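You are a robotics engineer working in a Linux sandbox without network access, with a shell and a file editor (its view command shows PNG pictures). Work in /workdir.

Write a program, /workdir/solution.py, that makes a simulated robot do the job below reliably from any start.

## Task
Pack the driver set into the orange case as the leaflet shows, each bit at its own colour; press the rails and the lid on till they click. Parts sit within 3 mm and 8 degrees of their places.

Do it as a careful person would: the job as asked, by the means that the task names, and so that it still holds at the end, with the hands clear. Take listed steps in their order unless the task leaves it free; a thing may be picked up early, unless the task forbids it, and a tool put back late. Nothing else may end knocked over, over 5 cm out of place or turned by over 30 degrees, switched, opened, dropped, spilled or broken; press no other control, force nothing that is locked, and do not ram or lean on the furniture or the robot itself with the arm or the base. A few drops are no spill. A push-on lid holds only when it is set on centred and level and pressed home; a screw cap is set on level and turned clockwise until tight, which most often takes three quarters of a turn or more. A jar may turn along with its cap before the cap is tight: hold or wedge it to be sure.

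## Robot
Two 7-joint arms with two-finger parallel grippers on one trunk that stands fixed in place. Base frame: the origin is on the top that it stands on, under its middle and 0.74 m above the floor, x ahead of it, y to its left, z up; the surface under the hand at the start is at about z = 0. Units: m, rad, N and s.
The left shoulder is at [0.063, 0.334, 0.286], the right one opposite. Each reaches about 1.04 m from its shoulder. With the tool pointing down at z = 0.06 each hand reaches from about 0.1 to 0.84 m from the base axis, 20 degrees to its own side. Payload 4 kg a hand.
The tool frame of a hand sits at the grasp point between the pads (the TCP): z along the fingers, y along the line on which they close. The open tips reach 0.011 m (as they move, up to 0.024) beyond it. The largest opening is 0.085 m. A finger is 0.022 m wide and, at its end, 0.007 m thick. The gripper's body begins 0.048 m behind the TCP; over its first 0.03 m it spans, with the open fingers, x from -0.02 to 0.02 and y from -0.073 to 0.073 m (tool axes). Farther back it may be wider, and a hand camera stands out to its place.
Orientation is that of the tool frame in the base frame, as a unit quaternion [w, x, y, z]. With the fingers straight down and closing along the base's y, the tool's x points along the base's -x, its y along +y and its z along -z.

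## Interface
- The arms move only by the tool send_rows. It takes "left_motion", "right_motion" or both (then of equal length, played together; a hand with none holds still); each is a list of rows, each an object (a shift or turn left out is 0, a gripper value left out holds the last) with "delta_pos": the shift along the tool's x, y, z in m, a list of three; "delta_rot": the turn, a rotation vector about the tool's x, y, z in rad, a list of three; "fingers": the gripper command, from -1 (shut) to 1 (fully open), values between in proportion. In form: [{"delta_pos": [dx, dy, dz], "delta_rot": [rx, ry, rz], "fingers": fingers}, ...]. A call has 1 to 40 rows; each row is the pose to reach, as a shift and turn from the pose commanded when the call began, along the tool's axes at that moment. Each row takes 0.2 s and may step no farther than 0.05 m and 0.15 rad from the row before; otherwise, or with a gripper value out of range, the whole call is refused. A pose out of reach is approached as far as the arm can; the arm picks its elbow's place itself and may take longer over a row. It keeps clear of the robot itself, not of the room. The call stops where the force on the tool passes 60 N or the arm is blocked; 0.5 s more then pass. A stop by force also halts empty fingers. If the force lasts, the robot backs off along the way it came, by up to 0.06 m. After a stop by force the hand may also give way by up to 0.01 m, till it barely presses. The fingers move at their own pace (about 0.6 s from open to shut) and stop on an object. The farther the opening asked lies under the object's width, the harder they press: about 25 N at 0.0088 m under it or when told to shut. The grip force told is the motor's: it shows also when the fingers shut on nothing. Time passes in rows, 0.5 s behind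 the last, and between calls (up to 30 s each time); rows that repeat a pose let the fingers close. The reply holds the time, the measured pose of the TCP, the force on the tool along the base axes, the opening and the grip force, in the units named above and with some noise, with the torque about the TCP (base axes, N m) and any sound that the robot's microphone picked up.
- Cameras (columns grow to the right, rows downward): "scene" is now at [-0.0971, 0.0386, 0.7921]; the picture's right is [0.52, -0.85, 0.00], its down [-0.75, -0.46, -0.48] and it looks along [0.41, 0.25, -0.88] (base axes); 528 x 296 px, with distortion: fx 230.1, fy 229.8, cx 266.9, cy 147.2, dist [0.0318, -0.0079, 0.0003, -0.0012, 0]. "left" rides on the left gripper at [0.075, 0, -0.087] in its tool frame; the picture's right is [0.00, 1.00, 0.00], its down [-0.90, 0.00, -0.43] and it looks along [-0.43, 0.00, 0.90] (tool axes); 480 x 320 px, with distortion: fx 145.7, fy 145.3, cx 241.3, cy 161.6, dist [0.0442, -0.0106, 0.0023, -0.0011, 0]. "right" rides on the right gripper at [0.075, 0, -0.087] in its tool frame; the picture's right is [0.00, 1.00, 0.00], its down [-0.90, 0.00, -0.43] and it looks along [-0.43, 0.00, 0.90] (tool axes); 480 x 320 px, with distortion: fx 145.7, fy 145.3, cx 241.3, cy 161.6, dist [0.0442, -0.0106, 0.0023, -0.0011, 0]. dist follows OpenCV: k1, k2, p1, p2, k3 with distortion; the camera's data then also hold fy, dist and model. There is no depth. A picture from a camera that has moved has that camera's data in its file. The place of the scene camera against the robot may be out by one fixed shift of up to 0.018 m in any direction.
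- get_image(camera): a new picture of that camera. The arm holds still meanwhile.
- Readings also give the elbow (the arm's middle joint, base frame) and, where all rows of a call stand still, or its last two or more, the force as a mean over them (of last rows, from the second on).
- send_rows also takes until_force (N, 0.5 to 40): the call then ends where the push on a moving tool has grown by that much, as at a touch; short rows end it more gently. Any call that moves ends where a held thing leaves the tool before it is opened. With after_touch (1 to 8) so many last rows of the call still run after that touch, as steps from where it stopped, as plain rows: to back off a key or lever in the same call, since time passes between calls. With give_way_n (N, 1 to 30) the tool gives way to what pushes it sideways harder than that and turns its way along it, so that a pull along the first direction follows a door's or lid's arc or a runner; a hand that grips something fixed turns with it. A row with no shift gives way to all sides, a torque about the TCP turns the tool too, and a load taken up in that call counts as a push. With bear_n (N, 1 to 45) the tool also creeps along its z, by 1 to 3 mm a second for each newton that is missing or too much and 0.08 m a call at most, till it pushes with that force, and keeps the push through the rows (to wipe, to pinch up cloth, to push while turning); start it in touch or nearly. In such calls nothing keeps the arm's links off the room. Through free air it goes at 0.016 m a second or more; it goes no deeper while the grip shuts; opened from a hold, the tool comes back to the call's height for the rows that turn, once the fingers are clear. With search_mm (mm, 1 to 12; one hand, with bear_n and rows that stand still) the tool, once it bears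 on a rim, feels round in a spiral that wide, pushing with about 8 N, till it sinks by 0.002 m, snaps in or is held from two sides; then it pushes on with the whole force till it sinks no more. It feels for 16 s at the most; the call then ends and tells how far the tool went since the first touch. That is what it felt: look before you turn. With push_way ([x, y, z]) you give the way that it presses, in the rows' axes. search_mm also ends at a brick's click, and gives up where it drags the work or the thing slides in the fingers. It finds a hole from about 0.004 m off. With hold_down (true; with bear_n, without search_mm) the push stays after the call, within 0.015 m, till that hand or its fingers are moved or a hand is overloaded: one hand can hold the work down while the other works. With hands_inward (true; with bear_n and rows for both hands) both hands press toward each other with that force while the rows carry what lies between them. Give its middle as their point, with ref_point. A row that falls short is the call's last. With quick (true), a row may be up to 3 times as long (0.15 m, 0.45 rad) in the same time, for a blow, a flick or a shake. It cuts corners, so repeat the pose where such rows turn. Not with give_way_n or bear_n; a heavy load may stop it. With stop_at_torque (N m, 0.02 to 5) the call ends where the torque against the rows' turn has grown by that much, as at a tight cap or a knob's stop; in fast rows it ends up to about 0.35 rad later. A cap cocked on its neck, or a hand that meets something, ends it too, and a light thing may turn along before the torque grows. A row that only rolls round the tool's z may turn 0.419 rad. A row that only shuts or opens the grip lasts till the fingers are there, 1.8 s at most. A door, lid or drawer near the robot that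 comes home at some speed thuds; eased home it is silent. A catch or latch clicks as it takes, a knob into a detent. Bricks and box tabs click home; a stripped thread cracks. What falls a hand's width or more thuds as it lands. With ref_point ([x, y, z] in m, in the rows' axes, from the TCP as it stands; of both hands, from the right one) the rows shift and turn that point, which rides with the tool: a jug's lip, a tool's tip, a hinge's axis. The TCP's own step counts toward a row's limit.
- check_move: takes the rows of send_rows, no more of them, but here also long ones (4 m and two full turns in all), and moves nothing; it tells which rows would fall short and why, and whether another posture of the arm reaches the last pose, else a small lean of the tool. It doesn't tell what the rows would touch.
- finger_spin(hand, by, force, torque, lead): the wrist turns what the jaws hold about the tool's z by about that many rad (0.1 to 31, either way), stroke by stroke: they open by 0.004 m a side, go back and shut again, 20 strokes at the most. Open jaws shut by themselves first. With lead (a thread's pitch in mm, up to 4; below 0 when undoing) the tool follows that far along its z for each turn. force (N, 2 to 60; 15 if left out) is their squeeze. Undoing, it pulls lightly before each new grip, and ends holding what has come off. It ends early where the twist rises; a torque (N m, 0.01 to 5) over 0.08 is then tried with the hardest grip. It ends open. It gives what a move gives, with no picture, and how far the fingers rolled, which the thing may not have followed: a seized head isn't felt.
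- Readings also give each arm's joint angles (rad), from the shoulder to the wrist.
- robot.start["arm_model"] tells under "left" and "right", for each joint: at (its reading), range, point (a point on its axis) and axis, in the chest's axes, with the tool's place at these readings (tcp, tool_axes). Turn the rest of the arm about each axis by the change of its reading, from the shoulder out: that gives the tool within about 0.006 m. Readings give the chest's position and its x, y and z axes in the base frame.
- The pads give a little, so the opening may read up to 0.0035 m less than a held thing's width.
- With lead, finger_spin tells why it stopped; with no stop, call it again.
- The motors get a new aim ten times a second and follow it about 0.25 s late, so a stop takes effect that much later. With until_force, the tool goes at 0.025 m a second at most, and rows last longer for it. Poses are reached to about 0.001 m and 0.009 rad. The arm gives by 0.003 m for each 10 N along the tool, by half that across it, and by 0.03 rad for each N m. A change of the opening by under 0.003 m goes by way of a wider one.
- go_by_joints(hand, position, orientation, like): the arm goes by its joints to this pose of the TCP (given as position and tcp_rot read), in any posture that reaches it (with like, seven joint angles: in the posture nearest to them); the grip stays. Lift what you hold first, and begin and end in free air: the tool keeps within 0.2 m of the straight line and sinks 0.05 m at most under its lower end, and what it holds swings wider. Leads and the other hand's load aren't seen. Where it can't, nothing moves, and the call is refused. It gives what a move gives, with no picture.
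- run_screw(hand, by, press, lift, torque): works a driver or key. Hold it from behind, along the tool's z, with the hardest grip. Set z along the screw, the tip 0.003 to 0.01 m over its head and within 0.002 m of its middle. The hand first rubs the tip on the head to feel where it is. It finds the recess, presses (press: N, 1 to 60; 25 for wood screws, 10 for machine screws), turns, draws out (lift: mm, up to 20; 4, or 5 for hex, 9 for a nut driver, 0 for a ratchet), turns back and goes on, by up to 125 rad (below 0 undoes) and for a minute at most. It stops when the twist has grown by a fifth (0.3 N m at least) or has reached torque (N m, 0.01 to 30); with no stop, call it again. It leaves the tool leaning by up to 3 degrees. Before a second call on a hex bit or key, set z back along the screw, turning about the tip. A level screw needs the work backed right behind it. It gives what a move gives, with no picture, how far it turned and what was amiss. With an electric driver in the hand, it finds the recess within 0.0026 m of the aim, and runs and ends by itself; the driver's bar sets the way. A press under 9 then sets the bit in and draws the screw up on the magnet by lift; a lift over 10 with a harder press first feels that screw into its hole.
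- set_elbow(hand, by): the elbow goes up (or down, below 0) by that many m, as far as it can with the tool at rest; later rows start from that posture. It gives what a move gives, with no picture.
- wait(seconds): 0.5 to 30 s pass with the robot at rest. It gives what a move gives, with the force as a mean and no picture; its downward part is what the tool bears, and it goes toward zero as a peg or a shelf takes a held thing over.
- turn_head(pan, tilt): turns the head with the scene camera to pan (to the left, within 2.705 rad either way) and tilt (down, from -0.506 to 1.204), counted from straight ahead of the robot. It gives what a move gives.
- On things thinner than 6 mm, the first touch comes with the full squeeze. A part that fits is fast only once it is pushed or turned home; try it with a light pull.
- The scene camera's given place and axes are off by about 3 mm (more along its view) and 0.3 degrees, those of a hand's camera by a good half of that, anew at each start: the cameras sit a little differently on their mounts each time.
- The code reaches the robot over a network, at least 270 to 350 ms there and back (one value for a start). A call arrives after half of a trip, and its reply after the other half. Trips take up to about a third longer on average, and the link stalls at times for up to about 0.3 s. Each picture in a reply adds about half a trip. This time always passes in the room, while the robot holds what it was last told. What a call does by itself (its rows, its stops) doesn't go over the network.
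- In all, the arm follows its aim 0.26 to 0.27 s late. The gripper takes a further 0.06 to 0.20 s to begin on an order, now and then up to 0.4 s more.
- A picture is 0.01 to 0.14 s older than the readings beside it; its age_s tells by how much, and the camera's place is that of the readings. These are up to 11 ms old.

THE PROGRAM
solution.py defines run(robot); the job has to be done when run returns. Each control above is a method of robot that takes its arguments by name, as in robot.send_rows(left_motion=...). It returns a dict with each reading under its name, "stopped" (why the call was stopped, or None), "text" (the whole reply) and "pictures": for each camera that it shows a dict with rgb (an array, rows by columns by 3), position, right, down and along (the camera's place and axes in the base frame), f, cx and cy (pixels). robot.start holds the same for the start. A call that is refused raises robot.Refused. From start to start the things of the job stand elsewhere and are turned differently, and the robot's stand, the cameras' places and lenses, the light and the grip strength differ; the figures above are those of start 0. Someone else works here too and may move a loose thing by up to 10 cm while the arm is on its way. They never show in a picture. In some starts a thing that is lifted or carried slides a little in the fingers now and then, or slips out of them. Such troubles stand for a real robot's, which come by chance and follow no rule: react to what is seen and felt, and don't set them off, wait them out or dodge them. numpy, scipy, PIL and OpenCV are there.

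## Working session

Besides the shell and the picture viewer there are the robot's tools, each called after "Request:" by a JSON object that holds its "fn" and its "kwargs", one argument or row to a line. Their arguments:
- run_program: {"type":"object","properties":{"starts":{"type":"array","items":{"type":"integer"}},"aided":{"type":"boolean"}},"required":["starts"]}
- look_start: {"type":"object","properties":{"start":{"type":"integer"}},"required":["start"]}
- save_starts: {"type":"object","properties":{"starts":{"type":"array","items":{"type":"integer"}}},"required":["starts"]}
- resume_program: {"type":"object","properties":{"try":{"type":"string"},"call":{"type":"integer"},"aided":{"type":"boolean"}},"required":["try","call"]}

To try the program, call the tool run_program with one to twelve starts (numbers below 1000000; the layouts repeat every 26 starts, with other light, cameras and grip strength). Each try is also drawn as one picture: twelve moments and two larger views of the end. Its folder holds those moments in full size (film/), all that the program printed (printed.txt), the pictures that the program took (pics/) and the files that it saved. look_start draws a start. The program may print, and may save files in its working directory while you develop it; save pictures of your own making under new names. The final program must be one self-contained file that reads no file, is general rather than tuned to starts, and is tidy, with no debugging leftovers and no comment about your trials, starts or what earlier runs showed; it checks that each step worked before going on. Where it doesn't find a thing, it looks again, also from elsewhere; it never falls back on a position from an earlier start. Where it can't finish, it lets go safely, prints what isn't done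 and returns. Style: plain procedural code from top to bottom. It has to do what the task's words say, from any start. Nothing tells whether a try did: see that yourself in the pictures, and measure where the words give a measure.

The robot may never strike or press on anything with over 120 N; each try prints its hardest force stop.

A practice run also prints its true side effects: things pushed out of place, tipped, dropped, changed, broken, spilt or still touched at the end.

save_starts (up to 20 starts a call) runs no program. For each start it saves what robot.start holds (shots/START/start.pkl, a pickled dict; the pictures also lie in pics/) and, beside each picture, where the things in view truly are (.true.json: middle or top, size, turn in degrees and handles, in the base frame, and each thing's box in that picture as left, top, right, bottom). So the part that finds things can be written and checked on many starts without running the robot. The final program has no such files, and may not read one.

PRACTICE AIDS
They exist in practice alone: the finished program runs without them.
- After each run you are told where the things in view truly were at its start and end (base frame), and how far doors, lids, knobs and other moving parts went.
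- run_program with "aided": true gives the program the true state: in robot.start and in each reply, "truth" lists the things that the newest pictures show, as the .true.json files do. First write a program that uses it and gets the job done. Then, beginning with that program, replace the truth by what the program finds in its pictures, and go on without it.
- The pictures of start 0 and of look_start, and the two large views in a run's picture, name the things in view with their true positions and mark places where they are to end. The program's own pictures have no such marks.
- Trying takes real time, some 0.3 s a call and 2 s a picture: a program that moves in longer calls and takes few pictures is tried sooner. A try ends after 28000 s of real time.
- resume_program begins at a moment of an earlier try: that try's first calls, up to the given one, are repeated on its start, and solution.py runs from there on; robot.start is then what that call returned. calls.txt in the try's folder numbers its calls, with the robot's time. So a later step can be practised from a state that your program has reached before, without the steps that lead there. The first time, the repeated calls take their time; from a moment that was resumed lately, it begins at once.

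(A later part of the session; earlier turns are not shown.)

```bash
cd /workdir && sed -n 330,600p src/s4_find.py
```

```text
        return False
    known["mounts"][hand] = known["mounts"][hand] + mount
    remember("case", case)
    return True


def clear_the_view(heading):
    """Swing the arms aside. One that has the wall on its side is drawn in instead and stays out of use."""
    for hand, shoulder in SHOULDERS.items():
        glide(hand, np.r_[reading(hand, "position")[:2], 0.38], opening=LOOKING_GAP, step=0.04)
        if heading[3] * np.sign(shoulder[1]) > 0.3:
            reach = (reading(hand, "position") - shoulder)[:2]
            glide(hand, np.r_[shoulder[:2] + 0.3 * reach / np.linalg.norm(reach), 0.38])
            known["arms"].remove(hand)
    known["fixed"] = robot_boxes()
    for hand in SHOULDERS:
        park(hand)


def map_room(views, heading, leaflets):
    wall = find_wall(views, heading, leaflets)
    known["fixed"] = robot_boxes() + room_boxes(leaflets, wall)
    return wall


def look_round(heading, pan):
    """Map the room from the head's camera and find where along the wall the case stands; gives the leaflets."""
    views = []
    for side in (-1, 1):
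        note(known["robot"].turn_head(pan=side * pan, tilt=1.0))
        views.append(snap("scene"))
    leaflets = find_leaflets(views, heading)
    wall = known["bench"] = map_room(views, heading, leaflets)
    for _, case in guesses("case", views, (-0.7, -1.1), (-0.1, 1.1), 4)[:1]:
        known["bench"] = np.r_[to_world(wall, to_local(wall, case[:3]) * (0, 1, 0)), wall[3]]
    return leaflets


def explore():
    """Map the room, calibrate the hands' cameras and find the things; tells whether the work can begin."""
    heading = find_heading(snap("scene"))
    clear_the_view(heading)
    for pan in (0.3, 0.5, 0.7):
        leaflets = look_round(heading, pan)
        known["clutter"] = [box_around(known["bench"], np.c_[BENCH, (0, TALLEST)])]
        views = survey(*SURVEYED)
        for name in ("case", "lid"):
            for _, pose in guesses(name, views, *BENCH, 4)[:1]:
                remember(name, pose)
        known["clutter"] = find_clutter(views)
        if "case" in known["poses"] and all(calibrate(hand, views) for hand in known["arms"]):
            break
    else:
        return False
    known["fixed"] = robot_boxes()
    views = [remount({**view, "range": clear_range(view, LOOKING_GAP)}, known["mounts"][view["camera"]])
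             for view in views]
    map_room(views, heading, [refine_leaflet(views, pose) for pose in leaflets])
    views = known["surveyed"] = [{**view, "range": clear_range(view, LOOKING_GAP)} for view in views]
    for name in ("lid", *RAILS, "ratchet", "driver"):
        for _, pose in guesses(name, views, *BENCH, 4)[:1]:
            remember(name, pose)
    find_block(views, list(BIT_COLOURS))
    known["clutter"] = find_clutter(views)
    find_upright(list(SOCKETS), views, *BENCH)
    find_upright(["extension"], views, *BENCH)
    known["clutter"] = find_clutter(views)
    locate("lid")
    return True


def search_upright(name, last):
    """Find a thing that somebody has moved: round its last pose, else anywhere on the bench."""
    near = [] if last is None else [np.clip(to_local(known["bench"], last[:3])[:2] + [[-0.09], [0.09]], *SURVEYED)]
    for low, high in near + [SURVEYED]:
        views = survey(low, high)
        low, high = np.clip([low - 0.2, high + 0.2], *BENCH)
        if views and name in BIT_COLOURS:
            find_block(views, [colour for colour in BIT_COLOURS if colour not in known["packed"]])
            if name in known["poses"] and not inspect(name):
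                del known["poses"][name]
        elif views:
            find_upright([name], views, low, high)
        if name in known["poses"]:
            return True
    return False


def rough_poses(name, rest, view, spot, level, ground):
    """Where near a spot, on a support of this height and colour, the view looks most like the part."""
    solids, lying = shape_of(name, rest), is_on_its_side(name, rest)
    size = np.linalg.norm(corners_of(solids)[:, :2], axis=1).max()
    marks, ground = (solids[1:3], solids[0][0]) if name == "lid" else (solids, ground)
    plane = raster(spot[:2] - 2 * size - 0.02, spot[:2] + 2 * size + 0.02, corners_of(marks)[:, 2].mean(), 0.002)
    view = {**(matte(view) if lying else view), "eye": view["eye"] - level * UP}
    pointed = not stands_on_end(name, rest)
    scores, turns = likeness_map([view], marks, plane, np.arange(40 if pointed else 1) * np.pi / 20, ground)
    scores += np.linalg.norm(plane[..., :2] - spot[:2], axis=-1) < size + 0.01
    poses = []
    for _ in range(3 if pointed else 1):
        cell = np.unravel_index(scores.argmax(), scores.shape)
        poses += turns_of(np.r_[plane[cell][:2], level, turns[cell]], 2 if pointed else 1)
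        scores[np.linalg.norm(plane - plane[cell], axis=-1) < 0.4 * size] = -1
    return poses


def outlined_poses(name, rests, views, spot):
    """For each way of resting, where near a spot the part best explains what the known things leave unexplained."""
    solids, scene = FALLEN_SHAPES[name], scene_without(name)
    size = np.linalg.norm(np.ptp(corners_of(solids), axis=0)) / 2
    cell = 0.001 if is_round(name) else 0.002
    centre, reach = np.r_[spot[:2], 0.025], size + 0.005
    half, room = int((1.25 * size + 0.004) / cell), int((reach + 0.025) / cell)
    patch, plane = (raster([-cells * cell] * 2, [(cells + 0.5) * cell] * 2, 0, cell) for cells in (half, half + room))
    middles = np.vstack([raster([-reach] * 2, [reach] * 2, z, cell) for z in np.arange(-0.018, 0.022, 2 * cell)])
    eyes = [view["eye"] - centre for view in views]
    gains = [evidence(view, plane + centre, scene, solids) for view in views]
    cells = [np.float32(cast(middles.reshape(-1, 3), eye, 0) / cell + room).reshape(len(middles), -1, 2)
             for eye in eyes]

    def best_place(rest, yaw):
        turned = placed(name, np.r_[0, 0, 0, yaw], rest)
        down = -corners_of(turned).max(0) * UP / 2
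        shape = [(255 * np.eye(3)[material(colour)], corners + down) for colour, corners in turned]
        scores = sum(cv2.remap(cv2.matchTemplate(gain, paint(shape, eye, patch, 0), cv2.TM_CCORR),
                               where, None, cv2.INTER_LINEAR) for gain, eye, where in zip(gains, eyes, cells))
        return scores.max(), np.r_[centre + middles.reshape(-1, 3)[scores.argmax()] + down, yaw]

    found = []
    for rest in rests:
        count = max(1, int(24 * abs(np.sin(np.radians(rest[1]))))) if is_round(name) else 48
        places = [best_place(rest, 2 * np.pi * step / count) for step in range(count)]
        found += [(pose, rest) for _, pose in sorted(places, key=lambda item: -item[0])[:1 if is_round(name) else 3]]
    return found


def handle_poses(views, spot):
    """Poses of the lid near a spot at which its handle fills the space that is darkest in all views."""
    feet = np.array([raster(spot[:2] - 0.16, spot[:2] + 0.16, z, 0.002) for z in np.arange(0.003, 0.08, 0.005)])
    darkness = 0
    for view in views:
        colours, shown = sample(view, np.vstack(feet) + 0.066 * UP)
        black = np.interp(colours.max(-1), (25, 45, 110, 140), (1, 0.3, 0.3, -1))
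        darkness = darkness + shown * np.where(np.ptp(colours, axis=-1) < 24, black, -1)
    layers = np.float32(np.maximum(darkness, -1)).reshape(feet.shape[:3])
    patch, found = raster([-0.04] * 2, [0.041] * 2, 0, 0.002), []
    for yaw, level in itertools.product(np.arange(0, np.pi, 0.12), range(len(feet) - 4)):
        handle = (abs(patch @ about_z(yaw)) < SHAPES["lid"][-1][1].max(0)).all(-1)
        scores = cv2.filter2D(layers[level:level + 5].sum(0), -1, handle / handle.sum())
        found.append((scores.max(), np.r_[feet[level].reshape(-1, 3)[scores.argmax()], yaw]))
    return [(pose, UPRIGHT) for _, pose in sorted(found, key=lambda item: -item[0])[:16]]


def standing_out(name, views, pose, rest):
    """By how much the views are more like the known things with the part than without it."""
    scene, part = scene_without(name), placed(name, pose, rest)
    return np.mean([preference(matte(view), np.zeros(4), corners_of(part), scene + part, scene) for view in views])


def settle(name, pose, rest):
    """The pose let down onto its support or into a hole there, and how far its height was from that."""
    top = supports(name, pose, 0)[-1][0]
    depth = PLACES[name][4] / 1000 if top > 0.019 else 0.01
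    level = min([top] if rest == TIPPED else [top, max(top - depth, 0)], key=lambda z: abs(z - pose[2]))
    gap = abs(level - pose[2]) * (0.5 if stands_on_end(name, rest) else 1)  # a standing part's height shows less well
    return np.r_[pose[:2], level if gap < 0.004 else max(pose[2], 0), pose[3]], gap


def likeliest_rest(name, views, spot):
    """How a part that has fallen near a spot lies there, as (margin, pose, rest); the first view is from above."""
    steady, by_the_case = [UPRIGHT] + FALLEN_RESTS[name], may_touch_case(name, spot)
    starts = [(known["poses"][name], known["rests"][name])] if name in known["poses"] else []
    under = supports(name, spot, 0.02 if is_round(name) else 0.05)
    furniture = stacked([BENCH_BOX, *known["fixed"], *known["clutter"]])
    for rest, (level, ground) in itertools.product(steady, under):
        starts += [(pose, rest) for pose in rough_poses(name, rest, views[0], spot, level, ground)]
    if len(views) > 1:
        may_lean = len(under) > 1 or distances(stacked(known["fixed"]), spot[None, :3])[0] < 0.025
        rests = [(0, -tip) for tip in range(0, 181, 15)] if is_round(name) and may_lean else steady
        starts += handle_poses(views, spot) if name == "lid" else outlined_poses(name, rests, views, spot)
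    options = [(-1.0, -1.0, None, None)]
    for start, rest in starts:
        pose, margin = measure(name, views, start, rest)
        pose, gap = settle(name, pose, rest) if rest in steady else (pose, 0.004)
        margin -= 0.18 * (distances(furniture, corners_of(placed(name, pose, rest)).mean(0)[None])[0] < 0.003)
        if stands_alone(name, pose) and margin > -0.13 and has_its_marks(name, views, pose, rest):
            margin -= (5 if by_the_case else 10) * min(gap, 0.006)
            gain = standing_out(name, views, pose, rest) if by_the_case else 1
            if name in SOCKETS and stands_on_end(name, rest):  # its sides mirror the ground, but its end shows sharply
                margin, gain = margin - 0.1, gain + 0.1
            if gain > 0.04:
                options.append((margin + least_match(name, rest, views) + 0.2 * gain, margin, pose, rest))
    return max(options, key=lambda option: option[0])[1:]


def examine(name, spot):
    """Look at a spot from above and from four sides for a part that may rest there in any way."""
    for _ in range(2):
        pose = np.r_[spot[:2], supports(name, spot, 0)[-1][0]]
        views = [close_look(name, pose)]
        if views[0] and name != "lid" and not may_touch_case(name, spot):
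            pose = likeliest_rest(name, views, spot)[1]
        if not views[0] or pose is None:
            return False
        heading = np.arctan2(*views[0]["axes"][0, 1::-1])
        for side, turn in ((0, 1), (2, 1), (1, 0), (3, 0)):
            aside = to_world(np.r_[pose[:3], heading + side * np.pi / 2], (0.085, 0, 0))
            views.append(close_look(name, aside, heading + turn * np.pi / 2))
        margin, pose, rest = likeliest_rest(name, [view for view in views if view], pose)
        if pose is None or np.hypot(*(pose[:2] - spot[:2])) < 0.03:
            break
        spot = pose
    found = margin > -0.1 * (name in known["unfound"])  # a part not found before may lie aslant and match less well
    if found:
        remember(name, pose, rest)
    return found


def newcomers(name, before, after):
    """Spots where something of the part's colour has turned up between two views from one place, plainest first."""
    plane = raster(after["eye"][:2] - 0.25, after["eye"][:2] + 0.25, 0.015, 0.002)
    (old, shown), (new, also) = sample(before, plane), sample(after, plane)
    shown = cv2.erode(np.uint8(shown & also), np.ones((5, 5))) > 0
    old *= np.median(new[shown], 0) / np.median(old[shown], 0)
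    old, new = (features(cv2.GaussianBlur(rgb, (0, 0), 0.8)) for rgb in (old, new))
    change = np.linalg.norm(new - np.clip(new, cv2.erode(old, None), cv2.dilate(old, None)), axis=-1)
    tints, wanted = new * (0.3, 1, 1), features(TINTS.get(name, STEEL)) * (0.3, 1, 1)
    strength = np.linalg.norm(tints, axis=-1) + 1e-6
    alike = np.maximum(tints @ wanted / strength / np.linalg.norm(wanted), 0)
    if known["case_view"] and before is not known["case_view"]:
        shown &= ~is_near_case(plane, 0.004)
    scores = cv2.GaussianBlur(np.float32(np.clip(strength * alike ** 2 - 0.05, 0, change) * shown), (0, 0), 2.5)
    spots = []
    while len(spots) < 6 and scores.max() > 0.035:
        spots.append(plane[np.unravel_index(scores.argmax(), scores.shape)])
        scores[np.linalg.norm(plane - spots[-1], axis=-1) < 0.035] = 0
    return spots


def search_fallen(name, point):
    """Find a fallen part by what has changed since earlier views: that of the case, then those nearest to a point."""
    earlier, examined = sorted(known["surveyed"], key=lambda view: np.hypot(*(view["eye"] - point)[:2])), []
    for before in filter(None, [known["case_view"], *earlier]):
        hand = before["camera"]
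        if travel(hand, *before["tool"]) and glide(hand, opening=LOOKING_GAP):
            for spot in newcomers(name, before, snap(hand)):
                if all(np.linalg.norm(spot - other) > 0.012 for other in examined):
                    examined.append(spot)
                    if examine(name, spot):
                        return True
    return False


def locate(name):
    """Make sure where a thing is and how it rests: where it was last seen, else wherever it has got to."""
    last, fell_at = known["poses"].get(name), known["strayed"].get(name)
    if last is not None and (inspect(name) if fell_at is None else examine(name, last)):
        return True
    known["poses"].pop(name, None)
    if fell_at is not None:
        return search_fallen(name, fell_at) or search_upright(name, last)
    return search_upright(name, last) or name in PLACES and last is not None and search_fallen(name, last[:3])
```

```bash
cd /workdir && cat src/s6_job.py; cat harness.py
```

```text
# ---------------------------------------------------------------- handling a part

SEATED = 0.6  # a part is in once it has sunk by this share of its pocket's depth
BEVEL = 0.0014  # how far a part sinks beside a pocket that it only just misses
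LONGEST_SLIDE = 0.016  # a part that has slid farther down in the fingers is taken up anew
TRIES = 12  # at one part, before the others have their turn
PATIENCE = 5400  # no new try is begun after so many seconds


def holds(hand):
    """Whether the part is still in the fingers; if not, it is to be sought along the way that the hand came."""
    name = known["held"]
    if name and reading(hand, "gripper_width") < 0.004:
        print(f"The {name} has slipped out of the fingers.")
        known.update(held=None, load=np.zeros((0, 4)))
        known["strayed"][name] = (2 * reading(hand, "position") + known["poses"][name][:3]) / 3
        glide(hand, reading(hand, "position") + 0.03 * UP, opening=LOOKING_GAP)
    return known["held"] is not None


def let_go(hand, stop):
    glide(hand, opening=stop["opening"])
    known.update(held=None, load=np.zeros((0, 4)))
    glide(hand, np.r_[known["aims"][hand][0][:2], stop["hover"][2]], step=0.01)


def give_up_on(hand, stop):
    known["failures"].append((hand, stop["position"], stop["axes"]))


def mistaken_socket(name, width):
    """If the socket in the fingers has the width of another loose one, swap their names and tell so."""
    for other in SOCKETS if name in SOCKETS and name not in known["strayed"] else ():
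        if other != name and abs(width - GRIPS[other][0]) < 0.001 and other not in known["packed"]:
            there = known["poses"].get(other), known["rests"].get(other)
            remember(other, known["poses"].pop(name), known["rests"][name])
            if there[0] is not None:
                remember(name, *there)
            return True
    return False


def still_there(name, view):
    """Check, if the view shows it, that nobody has moved a part. A place doubted once and seen again is trusted."""
    pose = known["poses"][name]
    if not project(view, pose[:3])[1] or view["eye"][2] < 1.5 * corners_of(shape_of(name))[:, 2].max():
        return True
    seen, margin = measure(name, [view], pose, known["rests"][name])
    if margin > -0.4 * LEAST_MATCH[name] and np.hypot(*(seen - pose)[:2]) < 0.005:
        return True
    doubted, known["doubted"] = known["doubted"], pose
    return doubted is not None and np.hypot(*(doubted - pose)[:2]) < 0.003


def embraces(name, hand, source):
    """Whether the open fingers have come down round a part; one that stands on end may be held higher up."""
    position = reading(hand, "position")
    if np.linalg.norm(position - source["position"]) < 0.003:
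        return True
    tips = position + TCP_TO_TIP * source["axes"][:, 2]
    return stands_on_end(name, source["rest"]) and tips[2] < source["pose"][2] + height_of(name) - 0.003


def pick(name, hand, grip, source):
    """Take a part up; gives the tool's frame in the part as it came about, or None."""
    if not travel(hand, source["hover"], source["axes"]):
        return give_up_on(hand, source)
    glide(hand, opening=source["opening"])
    if not still_there(name, snap(hand)):
        return None
    glide(hand, source["position"], step=0.005, until_force=4)
    if not embraces(name, hand, source):
        glide(hand, source["hover"])
        return give_up_on(hand, source)
    glide(hand, opening=0)
    felt = reading(hand, "gripper_width")
    if felt < 0.003:
        known["mirages"].setdefault(name, []).append(source["pose"])
    if mistaken_socket(name, felt) or abs(felt - width_in(name, grip)) > 0.0035:
        let_go(hand, source)
        return give_up_on(hand, source)
    miss = (reading(hand, "position") - source["position"]) @ source["axes"]
    grip = compose(grip, (miss * (1, 0, 1), np.eye(3)))
    known.update(held=name, load=load_balls(name, grip))
    glide(hand, source["hover"], step=0.01)
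    known["caught"].discard(name)
    known["mirages"].pop(name, None)
    return grip


def lower(hand, position, axes=None):
    """Go down until something is touched, at most to just under the position; gives the position reached."""
    glide(hand, position - 0.003 * UP, axes, step=0.002, until_force=3)
    return reading(hand, "position")


def likeliest_pocket(seat, axes, touches):
    """Where the pocket is, given these touches on its rim: the nearer they were, the deeper into its bevel."""
    shifts = raster((-0.005, -0.005), (0.0051, 0.0051), 0, 0.0002)
    belief = (1 + ((shifts @ axes / (0.001, 0.0007, 0.001)) ** 2).sum(-1)) ** -2
    top = max(touch[2] for touch in touches)
    for touch in touches:
        gap = np.linalg.norm((seat + shifts - touch)[..., :2], axis=-1)
        surprise = (min(top - touch[2], BEVEL) - np.clip(0.0021 - gap, 0, BEVEL)) / 0.0004
        belief *= (1 - 0.95 / (1 + (gap / 0.0006) ** 4)) * (0.1 + np.exp(-surprise ** 2 / 2))
    return seat + shifts.reshape(-1, 3)[cv2.GaussianBlur(belief, (0, 0), 2.5).argmax()]


def feel_into_pocket(name, hand, seat, axes, depth):
    """Lower the held part into its pocket; where it meets the rim, try where the pocket is likeliest now.

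    A part that has slid down in the fingers also stops early; a touch beside the pocket now and then tells that.
    """
    inward = -np.sign(PLACES[name][2] or 1) * about_z(known["poses"]["case"][3])[:, 1]
    aim, rim, touches = seat, seat[2] + depth, []
    for _ in range(32):
        touch = lower(hand, aim)
        if not holds(hand) or touch[2] > seat[2] + depth + LONGEST_SLIDE:
            break
        if touch[2] < rim - SEATED * depth or name in known["caught"]:
            return True
        if touch[2] > rim + 0.0018:
            rim, touches = touch[2], []
        touches.append(touch)
        if len(touches) % 8 == 1:
            aim, clear = seat + max(0.006, 0.3 * GRIPS[name][0]) * inward, touch[2] + depth + 0.002
        else:
            aim, clear = likeliest_pocket(seat, axes, touches), rim
        if touch[2] < clear - 0.002:
            glide(hand, np.r_[touch[:2], clear], step=0.005)
        glide(hand, np.r_[aim[:2], clear + 0.005], step=0.004)
    return False


def press_home(name, hand):
    """Press harder and harder until the catch holds; tells whether it does."""
    for force in CATCHES[name]:
        glide(hand, hold=6, bear_n=force, push_way=list(-known["aims"][hand][1][2]))
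        if name in known["caught"]:
            return True
    return False


def press_rail(name):
    """Press a rail that has sprung loose back in with the shut fingertips; tells whether it has clicked."""
    beside, boxes = obstacles("case", *known["packed"]), obstacles(name)
    options = [(hand, station(name, hand, grip, known["poses"][name], UPRIGHT, NARROW, beside, boxes))
               for hand in known["arms"] for _, _, grip in grips_for(name, "packing")]
    for hand, stop in sorted((option for option in options if option[1]), key=lambda option: option[1]["cost"]):
        if travel(hand, stop["hover"], stop["axes"]):
            glide(hand, opening=0)
            lower(hand, stop["position"])
            press_home(name, hand)
            glide(hand, stop["hover"], step=0.01)
            break
    return name in known["caught"]


def track_case(view):
    """Follow the small shifts of the case; tells whether it is still about there, as far as the view shows it."""
    pose, margin = measure("case", [view], known["poses"]["case"])
    if margin > -0.15:
        remember("case", pose)
    return margin > -0.15 or match_edges(view, case_with(known["packed"]), known["poses"]["case"], 1)["share"] < 0.22


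def count_as_packed(name):
    known["packed"].append(name)
    known["strayed"].pop(name, None)
    remember("case", known["poses"]["case"])


def count_as_loose(name):
    print(f"The {name} has to be packed again.")
    known["packed"].remove(name)
    known["strayed"][name] = known["poses"][name][:3]


def insert(name, hand, grip, target):
    """Put the held part, which hovers over its place, into the case; if that fails it is lifted again."""
    turn = target["pose"][3] - known["poses"]["case"][3]
    if not track_case(snap(hand)):
        return
    seat, axes = compose(part_frame(name, place_of(name, known["poses"]["case"]) + (0, 0, 0, turn), UPRIGHT), grip)
    glide(hand, np.r_[seat[:2], target["hover"][2] - 0.005], axes)
    depth = PLACES[name][4] / 1000
    short = max(depth - GRIPS[name][1], 0)  # by this much the fingertips meet the foam before the part is down
    done = holds(hand) and feel_into_pocket(name, hand, seat + short * UP, axes, depth - short)
    if done and (name not in CATCHES or press_home(name, hand)):
        let_go(hand, target)
        count_as_packed(name)
    elif holds(hand):
        glide(hand, np.r_[known["aims"][hand][0][:2], target["hover"][2]], step=0.01)


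def set_down(name, hand, grip, stop):
    """Stand the held part, which hovers over a free place, on what is under it."""
    position, axes = compose(part_frame(name, stop["pose"], stop["rest"]), grip)
    lower(hand, position - 0.005 * UP, axes)
    if holds(hand):
        remember(name, stop["pose"], stop["rest"])
        known["strayed"][name] = stop["pose"][:3]
        let_go(hand, stop)


def carry(hand, stop):
    arrived = holds(hand) and travel(hand, stop["hover"], stop["axes"])
    return holds(hand) and arrived


def hand_over(name, giver, meeting):
    """Pass the held part to the other hand; tells whether that has it. The empty hand gets out of the way."""
    taker, balls = other_hand(giver), np.vstack([hand_balls(HANDOVER_GAP), known["load"]])
    glide(taker, opening=HANDOVER_GAP)
    if not (holds(giver) and travel(giver, *meeting[giver]) and holds(giver)
            and route(taker, *drawn_back(*meeting[taker]), ball_boxes(*meeting[giver], balls))):
        return False
    glide(taker, meeting[taker][0], step=0.005, until_force=4)
    glide(taker, opening=0)
    taken = abs(reading(taker, "gripper_width") - GRIPS[name][0]) < 0.005
    empty = giver if taken else taker
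    glide(empty, opening=HANDOVER_GAP)
    glide(empty, *drawn_back(*meeting[empty]), step=0.01)
    park(empty, ball_boxes(*meeting[other_hand(empty)], balls))
    return taken


def make_room_for(name):
    """A packed part or the lid that hems a fallen part in and a plan to move it away, or None for both."""
    movable = [part for part in (*known["packed"], "lid") if part in known["poses"] and part not in (*RAILS, name)]
    gaps = {part: distances(stacked(boxes_of(part)), known["poses"][name][None, :3])[0] for part in movable}
    for part in sorted(gaps, key=lambda part: (known["cleared"].count((part, name)), gaps[part])):
        near = gaps[part] < (0.06 if part == "lid" else 0.025)
        plan = near and known["cleared"].count((part, name)) < 2 and plan_staging(part)
        if plan:
            known["cleared"].append((part, name))
            if part in known["packed"]:
                count_as_loose(part)
            return part, plan
    return None, None


def drag_clear(name):
    """Draw a part that the fingers cannot get round toward more room, with the shut fingertips on its top."""
    pose, rest = known["poses"][name], known["rests"][name]
    foot, frame = part_frame(name, pose, rest)
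    points, beside = foot + filling(name) @ frame.T, neighbours(name, pose)
    way = max((to_world(turned, (0.02, 0, 0)) - pose[:3] for turned in turns_of(pose, 12)),
              key=lambda shift: distances(beside, points + shift / 2).min() + distances(beside, points + shift).min())
    top = to_world(pose, corners_of(shape_of(name)[:4])[:, 2].max() * UP)
    for pitch, turned, hand in itertools.product(PITCHES, turns_of(pose, 12), known["arms"]):
        axes = tool_axes(turned[3], pitch)
        position = top - axes @ (0.011 * np.sign(pitch), 0, TCP_TO_TIP)
        stops = [position + shift + lift * UP for shift in (0, way) for lift in (0.05, 0)]
        postures = [joints_for(hand, stop, axes) for stop in stops]
        if all(joints is not None and forearm_room(hand, joints, beside) > 0.005
               and clearance(beside, stop, axes, hand_balls(0)) > 0 for stop, joints in zip(stops, postures)):
            if travel(hand, stops[0], axes):
                glide(hand, opening=0)
                touch = lower(hand, position - 0.005 * UP)
                if abs(touch[2] - position[2]) < 0.007:
                    glide(hand, touch + way, step=0.003, bear_n=4, push_way=list(-axes[2]))
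                    remember(name, pose + np.r_[0.7 * way, 0], rest)
                    known["strayed"][name] = pose[:3]
                glide(hand, reading(hand, "position") + 0.05 * UP, step=0.01)
                glide(hand, opening=LOOKING_GAP)
                return True
    return False


def try_packing(name):
    """One try at a part: into its place if it can be held for that, else to a spot where it can.

    Tells whether there was a way to try.
    """
    direct = plan_packing(name)
    plan = direct or plan_staging(name)
    if not plan or known["misses"].count(name) > 1:
        known["misses"] = [name]
        neighbour, unpacking = make_room_for(name)
        if unpacking:
            name, plan, direct = neighbour, unpacking, None
        elif not stands_on_end(name, known["rests"][name]) and drag_clear(name):
            return True
    if not plan:
        return False
    hand, grip, source, target = plan
    grip = pick(name, hand, grip, source)
    known["misses"] = [] if grip else known["misses"] + [name]
    overturned = is_overturned_ratchet(name, source["rest"])
    handover = grip and overturned and len(known["arms"]) == 2 and plan_handover(name, hand, grip)
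    if handover and hand_over(name, hand, handover[0]):
        hand, (_, grip, target), source = other_hand(hand), handover, handover[2]
        known["load"] = load_balls(name, grip)
    if grip and carry(hand, target):
        (insert if direct else set_down)(name, hand, grip, target)
    if holds(hand):
        give_up_on(hand, target)
        if carry(hand, source):
            set_down(name, hand, grip, source)
        elif holds(hand):
            here = reading(hand, "position")
            known["strayed"][name] = lower(hand, here * (1, 1, 0))
            let_go(hand, {**source, "hover": here})
        locate("case")
    return True


# ---------------------------------------------------------------- the job


def has_fallen_home(name):
    """Whether a part has come to rest in its own place. The lid has to be caught there; a rail is pressed later."""
    offset = known["poses"][name] - place_of(name, known["poses"]["case"])
    turn = 0 if is_round(name) else wrap(2 * offset[3]) / 2 if name == "lid" else wrap(offset[3])
    there = known["rests"][name] == UPRIGHT and np.linalg.norm(offset[:3]) < 0.002 and abs(turn) < 0.05
    return there and (name != "lid" or name in known["caught"])


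def missing_parts():
    """The packed parts that three views of the case in a row miss in their places."""
    glide(known["hand"], opening=LOOKING_GAP)
    missing = list(known["packed"])
    for aside in (0, 0.06, -0.06):
        view = close_look("case", to_world(known["poses"]["case"], (0, aside, 0)))
        if view and aside == 0:
            known["case_view"] = view
        if not view or not track_case(view):
            return []
        missing = [name for name in missing if shows_packed(name, view) < 0.03]
        if not missing:
            break
    return missing


def review():
    """Check what has been packed: by sight while the case is open, and the catches by what was heard."""
    if "lid" in known["packed"]:
        if "lid" not in known["caught"]:
            count_as_loose("lid")
        return
    for name in missing_parts():
        count_as_loose(name)
    for name, (_, colours) in RAILS.items():
        sprung = name in known["packed"] and name not in known["caught"]
        if sprung and not press_rail(name) and not set(colours) & set(known["packed"]):
            count_as_loose(name)


def pack(name):
    """Find a part and try to pack it; tells whether there was a way to try."""
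    if not locate(name):
        known["unfound"].append(name)
        known["mirages"].pop(name, None)
        return False
    if has_fallen_home(name):
        count_as_packed(name)
    elif not try_packing(name):
        return False
    if name in known["packed"]:
        review()
    return True


def is_due(name):
    needed = PLACES if name == "lid" else [PLACES[name][0]]
    return name not in known["packed"] and all(part in (*known["packed"], "case", name) for part in needed)


def pack_all():
    tries = dict.fromkeys(PLACES, 0)
    while "lid" not in known["packed"] and known["bumps"] < MOST_BUMPS and known["readings"]["clock"] < PATIENCE:
        due = [name for name in PLACES if is_due(name) and tries[name] < 2 * TRIES]
        if not due or not ("case" in known["poses"] or locate("case")):
            break
        in_the_way = [name for name in due if name in known["poses"] and is_near_case(known["poses"][name], 0)]
        name = min(due, key=lambda part: (tries[part] // TRIES, part not in in_the_way))
        tries[name] += 1 if pack(name) else TRIES // 2


def run(robot):
    known.update(robot=robot, readings=dict(robot.start), arms=list(SHOULDERS), hand="left", held=None, bumps=0,
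                 load=np.zeros((0, 4)), clutter=[], poses={}, rests={}, packed=[], strayed={}, failures=[],
                 caught=set(), doubted=None, case_view=None, hues={}, unfound=[], misses=[], mirages={}, cleared=[],
                 mounts={hand: np.zeros(6) for hand in SHOULDERS}, biases={hand: [] for hand in SHOULDERS})
    known["aims"] = {hand: tool_pose(hand) for hand in SHOULDERS}
    if explore():
        pack_all()
    for hand in SHOULDERS:
        park(hand)
    left = [name for name in PLACES if name not in (known["caught"] if name in CATCHES else known["packed"])]
    print("Not done: " + ", ".join(left) + "." if left else "The set is packed and the lid is on.")

# ======== dev harness
import pickle as _pk, time as _tm, traceback as _tb, sys as _sys, copy as _cp
_LIMIT=2600; _LOG=[]; _T={}; _TAG=['']; _STATES={}
_NM={'orange driver case':'case','eight millimetre socket':'socket 8','ten millimetre socket':'socket 10','twelve millimetre socket':'socket 12','fourteen millimetre socket':'socket 14','seventeen millimetre socket':'socket 17','extension bar':'extension','teal bit driver':'driver','long bit rail':'long rail','short bit rail':'short rail','clear case lid':'lid','long beech block':'block'}
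def _nm(n): return _NM.get(n,n.replace(' collar bit',''))
def _tp(t): return np.array([*t['centre'][:2],t['foot_top_z'][0],np.radians(t['yaw'])])
def _stack(): return '>'.join(f.name for f in _tb.extract_stack()[:-2] if f.name[0] not in '_<' and f.filename==_stack.__code__.co_filename and f.name not in('run','pack_all','pack','try_packing','route','swing','snap','close_look'))
def _state(): return _cp.deepcopy({k:v for k,v in known.items() if k not in('robot','readings','biases','surveyed','case_view','hues')}|{'readings':{k:v for k,v in known['readings'].items() if k not in('pictures','truth','text')}})
class _Spy:
    def __init__(s,r):
        s.r=r; s.start=r.start; s.Refused=r.Refused; s.n=0; s.aided='truth' in r.start; s.last=None
        for t in r.start.get('truth',[]): _T[_nm(t['name'])]=t
    def __getattr__(s,k):
        def _call(**kw):
            if s.aided and k=='get_image' and kw['camera']!='scene' and s.last!=kw['camera']:
                if s.last is None: s.r.turn_head(pan=0,tilt=-0.5); s.r.get_image(camera='scene'); s.r.turn_head(pan=0.4,tilt=1.0); s.n+=3
                s.r.get_image(camera='left' if kw['camera']=='right' else 'right'); s.n+=1; s.last=kw['camera']
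            if known['readings']['clock']>_LIMIT: raise TimeoutError('dev limit')
            try: r=getattr(s.r,k)(**kw)
            except s.Refused as e:
                print('#',_stack(),'REFUSED',k,str(e)[:200],np.round(kw.get('position',0),3)); raise
            s.n+=1
            if k=='get_image':
                s.truth={_nm(t['name']):t for t in r.pop('truth',[])}; _T.update(s.truth); s.pic=dict(r['pictures'][kw['camera']]); 'heard' in r.get('text','') and print('IMAGE TEXT',r['text'][:300])
            elif k!='check_move':
                r.pop('truth',None); h=kw.get('hand') or ('left' if 'left_motion' in kw else 'right')
                ex=[l.replace('the force on the tool changed by as much as was asked','touch').split('; the commanded')[0][:140] for l in r['text'].split('\n') if l and not l.startswith(('clock','left_','right_','chest','head','left joints','right joints'))]
                print('#',s.n,_stack(),h[0],r['clock'],r[h+'_position'],r[h+'_ft_force'],r[h+'_gripper_width'],' | '.join(ex))
            return r
        return _call
def _wrap(name,after):
    f=globals()[name]
    def _g(*a,**k):
        r=f(*a,**k); after(r,*a,**k); return r
    globals()[name]=_g
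def _snap(v,camera):
    s=known['robot']; p=s.pic; p.update({k:v[k] for k in('eye','axes','tool') if k in v},tag=_TAG[0],stack=_stack(),hand=camera,truth=s.truth,call=s.n,state=_state()); _LOG.append(0); f=open('out.pkl','ab'); _pk.dump(p,f); f.close(); v['truth']=s.truth; v['no']=len(_LOG)-1
    print('#',s.n,_stack(),'pic',len(_LOG)-1)
def _measure(r,name,view,pose,rest=UPRIGHT):
    view=view[0]
    if 'likeliest' in _stack(): return
    t=view['truth'].get(name); e=''
    if t: d=r[0]-_tp(t); e='err %.1f %.1f %.1f %.1f tilt %d'%(*(1000*d[:3]),np.degrees(wrap(d[3]))*(not is_round(name)),t['tilt'])
    print('M',_stack(),'|',name,'|',rest,'pic',view['no'],'score %.2f shift %.1f'%(r[1]+LEAST_MATCH[name],1000*np.hypot(*(r[0]-pose)[:2])),e)
def _plan(r,name):
    print('PLAN',name,r and (r[0],'pitch',[round(float(np.arcsin(-s['axes'][2,0])),2) for s in r[2:]],'cost',[round(float(s['cost']),2) for s in r[2:]],'lift',[round(float((s['hover']-s['position'])[2]),2) for s in r[2:]],r[2]['pose'],r[3]['pose'],r[2]['rest'],r[3]['rest']))
def _result(name):
    t=_T.get(name); c=_T.get('case')
    if not(t and c): return ''
    d=to_local(place_of(name,_tp(c)),_tp(t)[:3])*1000
    return '%.1f %.1f %.1f yaw %d tilt %d'%(*d,(not is_round(name))*((t['yaw']-c['yaw']+90)%360-90),t['tilt'])
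def _pack(r,name): (not r or name in known['packed']) and print('PACK',name,'|',r,_result(name),'clicks',len(known['caught']),'t',known['readings']['clock'],'call',known['robot'].n)
def _lr(r,name,views,spot):
    t=([v['truth'][name] for v in views if name in v['truth']] or [None])[-1]; e=''
    if r[2] and t: c=corners_of(shape_of(name,r[2])); e='err %.1f %.1f %.1f tilt %d'%(*(1000*(to_world(r[1],(c.min(0)+c.max(0))/2)-t['centre'])),t['tilt'])
    print('M examine |',name,'|',r[2],len(views),'pic',views[0]['no'],'margin %.2f'%r[0],r[1],e)
_wrap('likeliest_rest',_lr); _wrap('newcomers',lambda r,n,a,b: print('M new',np.round(r,3)[...,:2].tolist(),n in b['truth'] and b['truth'][n]['centre']))
_wrap('shows_packed',lambda r,n,v: r<0.08 and print('M shows',n,round(r,2),'pic',v['no']))
_wrap('snap',_snap); _wrap('measure',_measure); _wrap('plan_packing',_plan); _wrap('plan_staging',_plan); _wrap('pack',_pack)
_wrap('calibrate',lambda r,h,v: print('CAL',h,r,known['mounts'][h]*1000))
_wrap('explore',lambda r: print('EXPLORED',r,'missing',set(SHAPES)-set(known['poses']),'off',{n:round(1000*float(np.hypot(*(p-_tp(_T[n]))[:2]))) for n,p in known['poses'].items() if n in _T and np.hypot(*(p-_tp(_T[n]))[:2])>0.004},'clutter',[np.r_[b[0][:2],2*b[2]].round(2).tolist() for b in known['clutter']]))
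_run=run
def run(robot):
    np.set_printoptions(precision=4,suppress=True,linewidth=200); t=_tm.time(); c=_tm.process_time()
    try: _run(_Spy(robot))
    except Exception: _tb.print_exc(file=_sys.stdout)
    finally:
        print('FINAL',{n:_result(n) for n in PLACES}); print('real',round(_tm.time()-t),'cpu',round(_tm.process_time()-c),'MB',__import__('resource').getrusage(0).ru_maxrss//1024); print(' '*3000)
```

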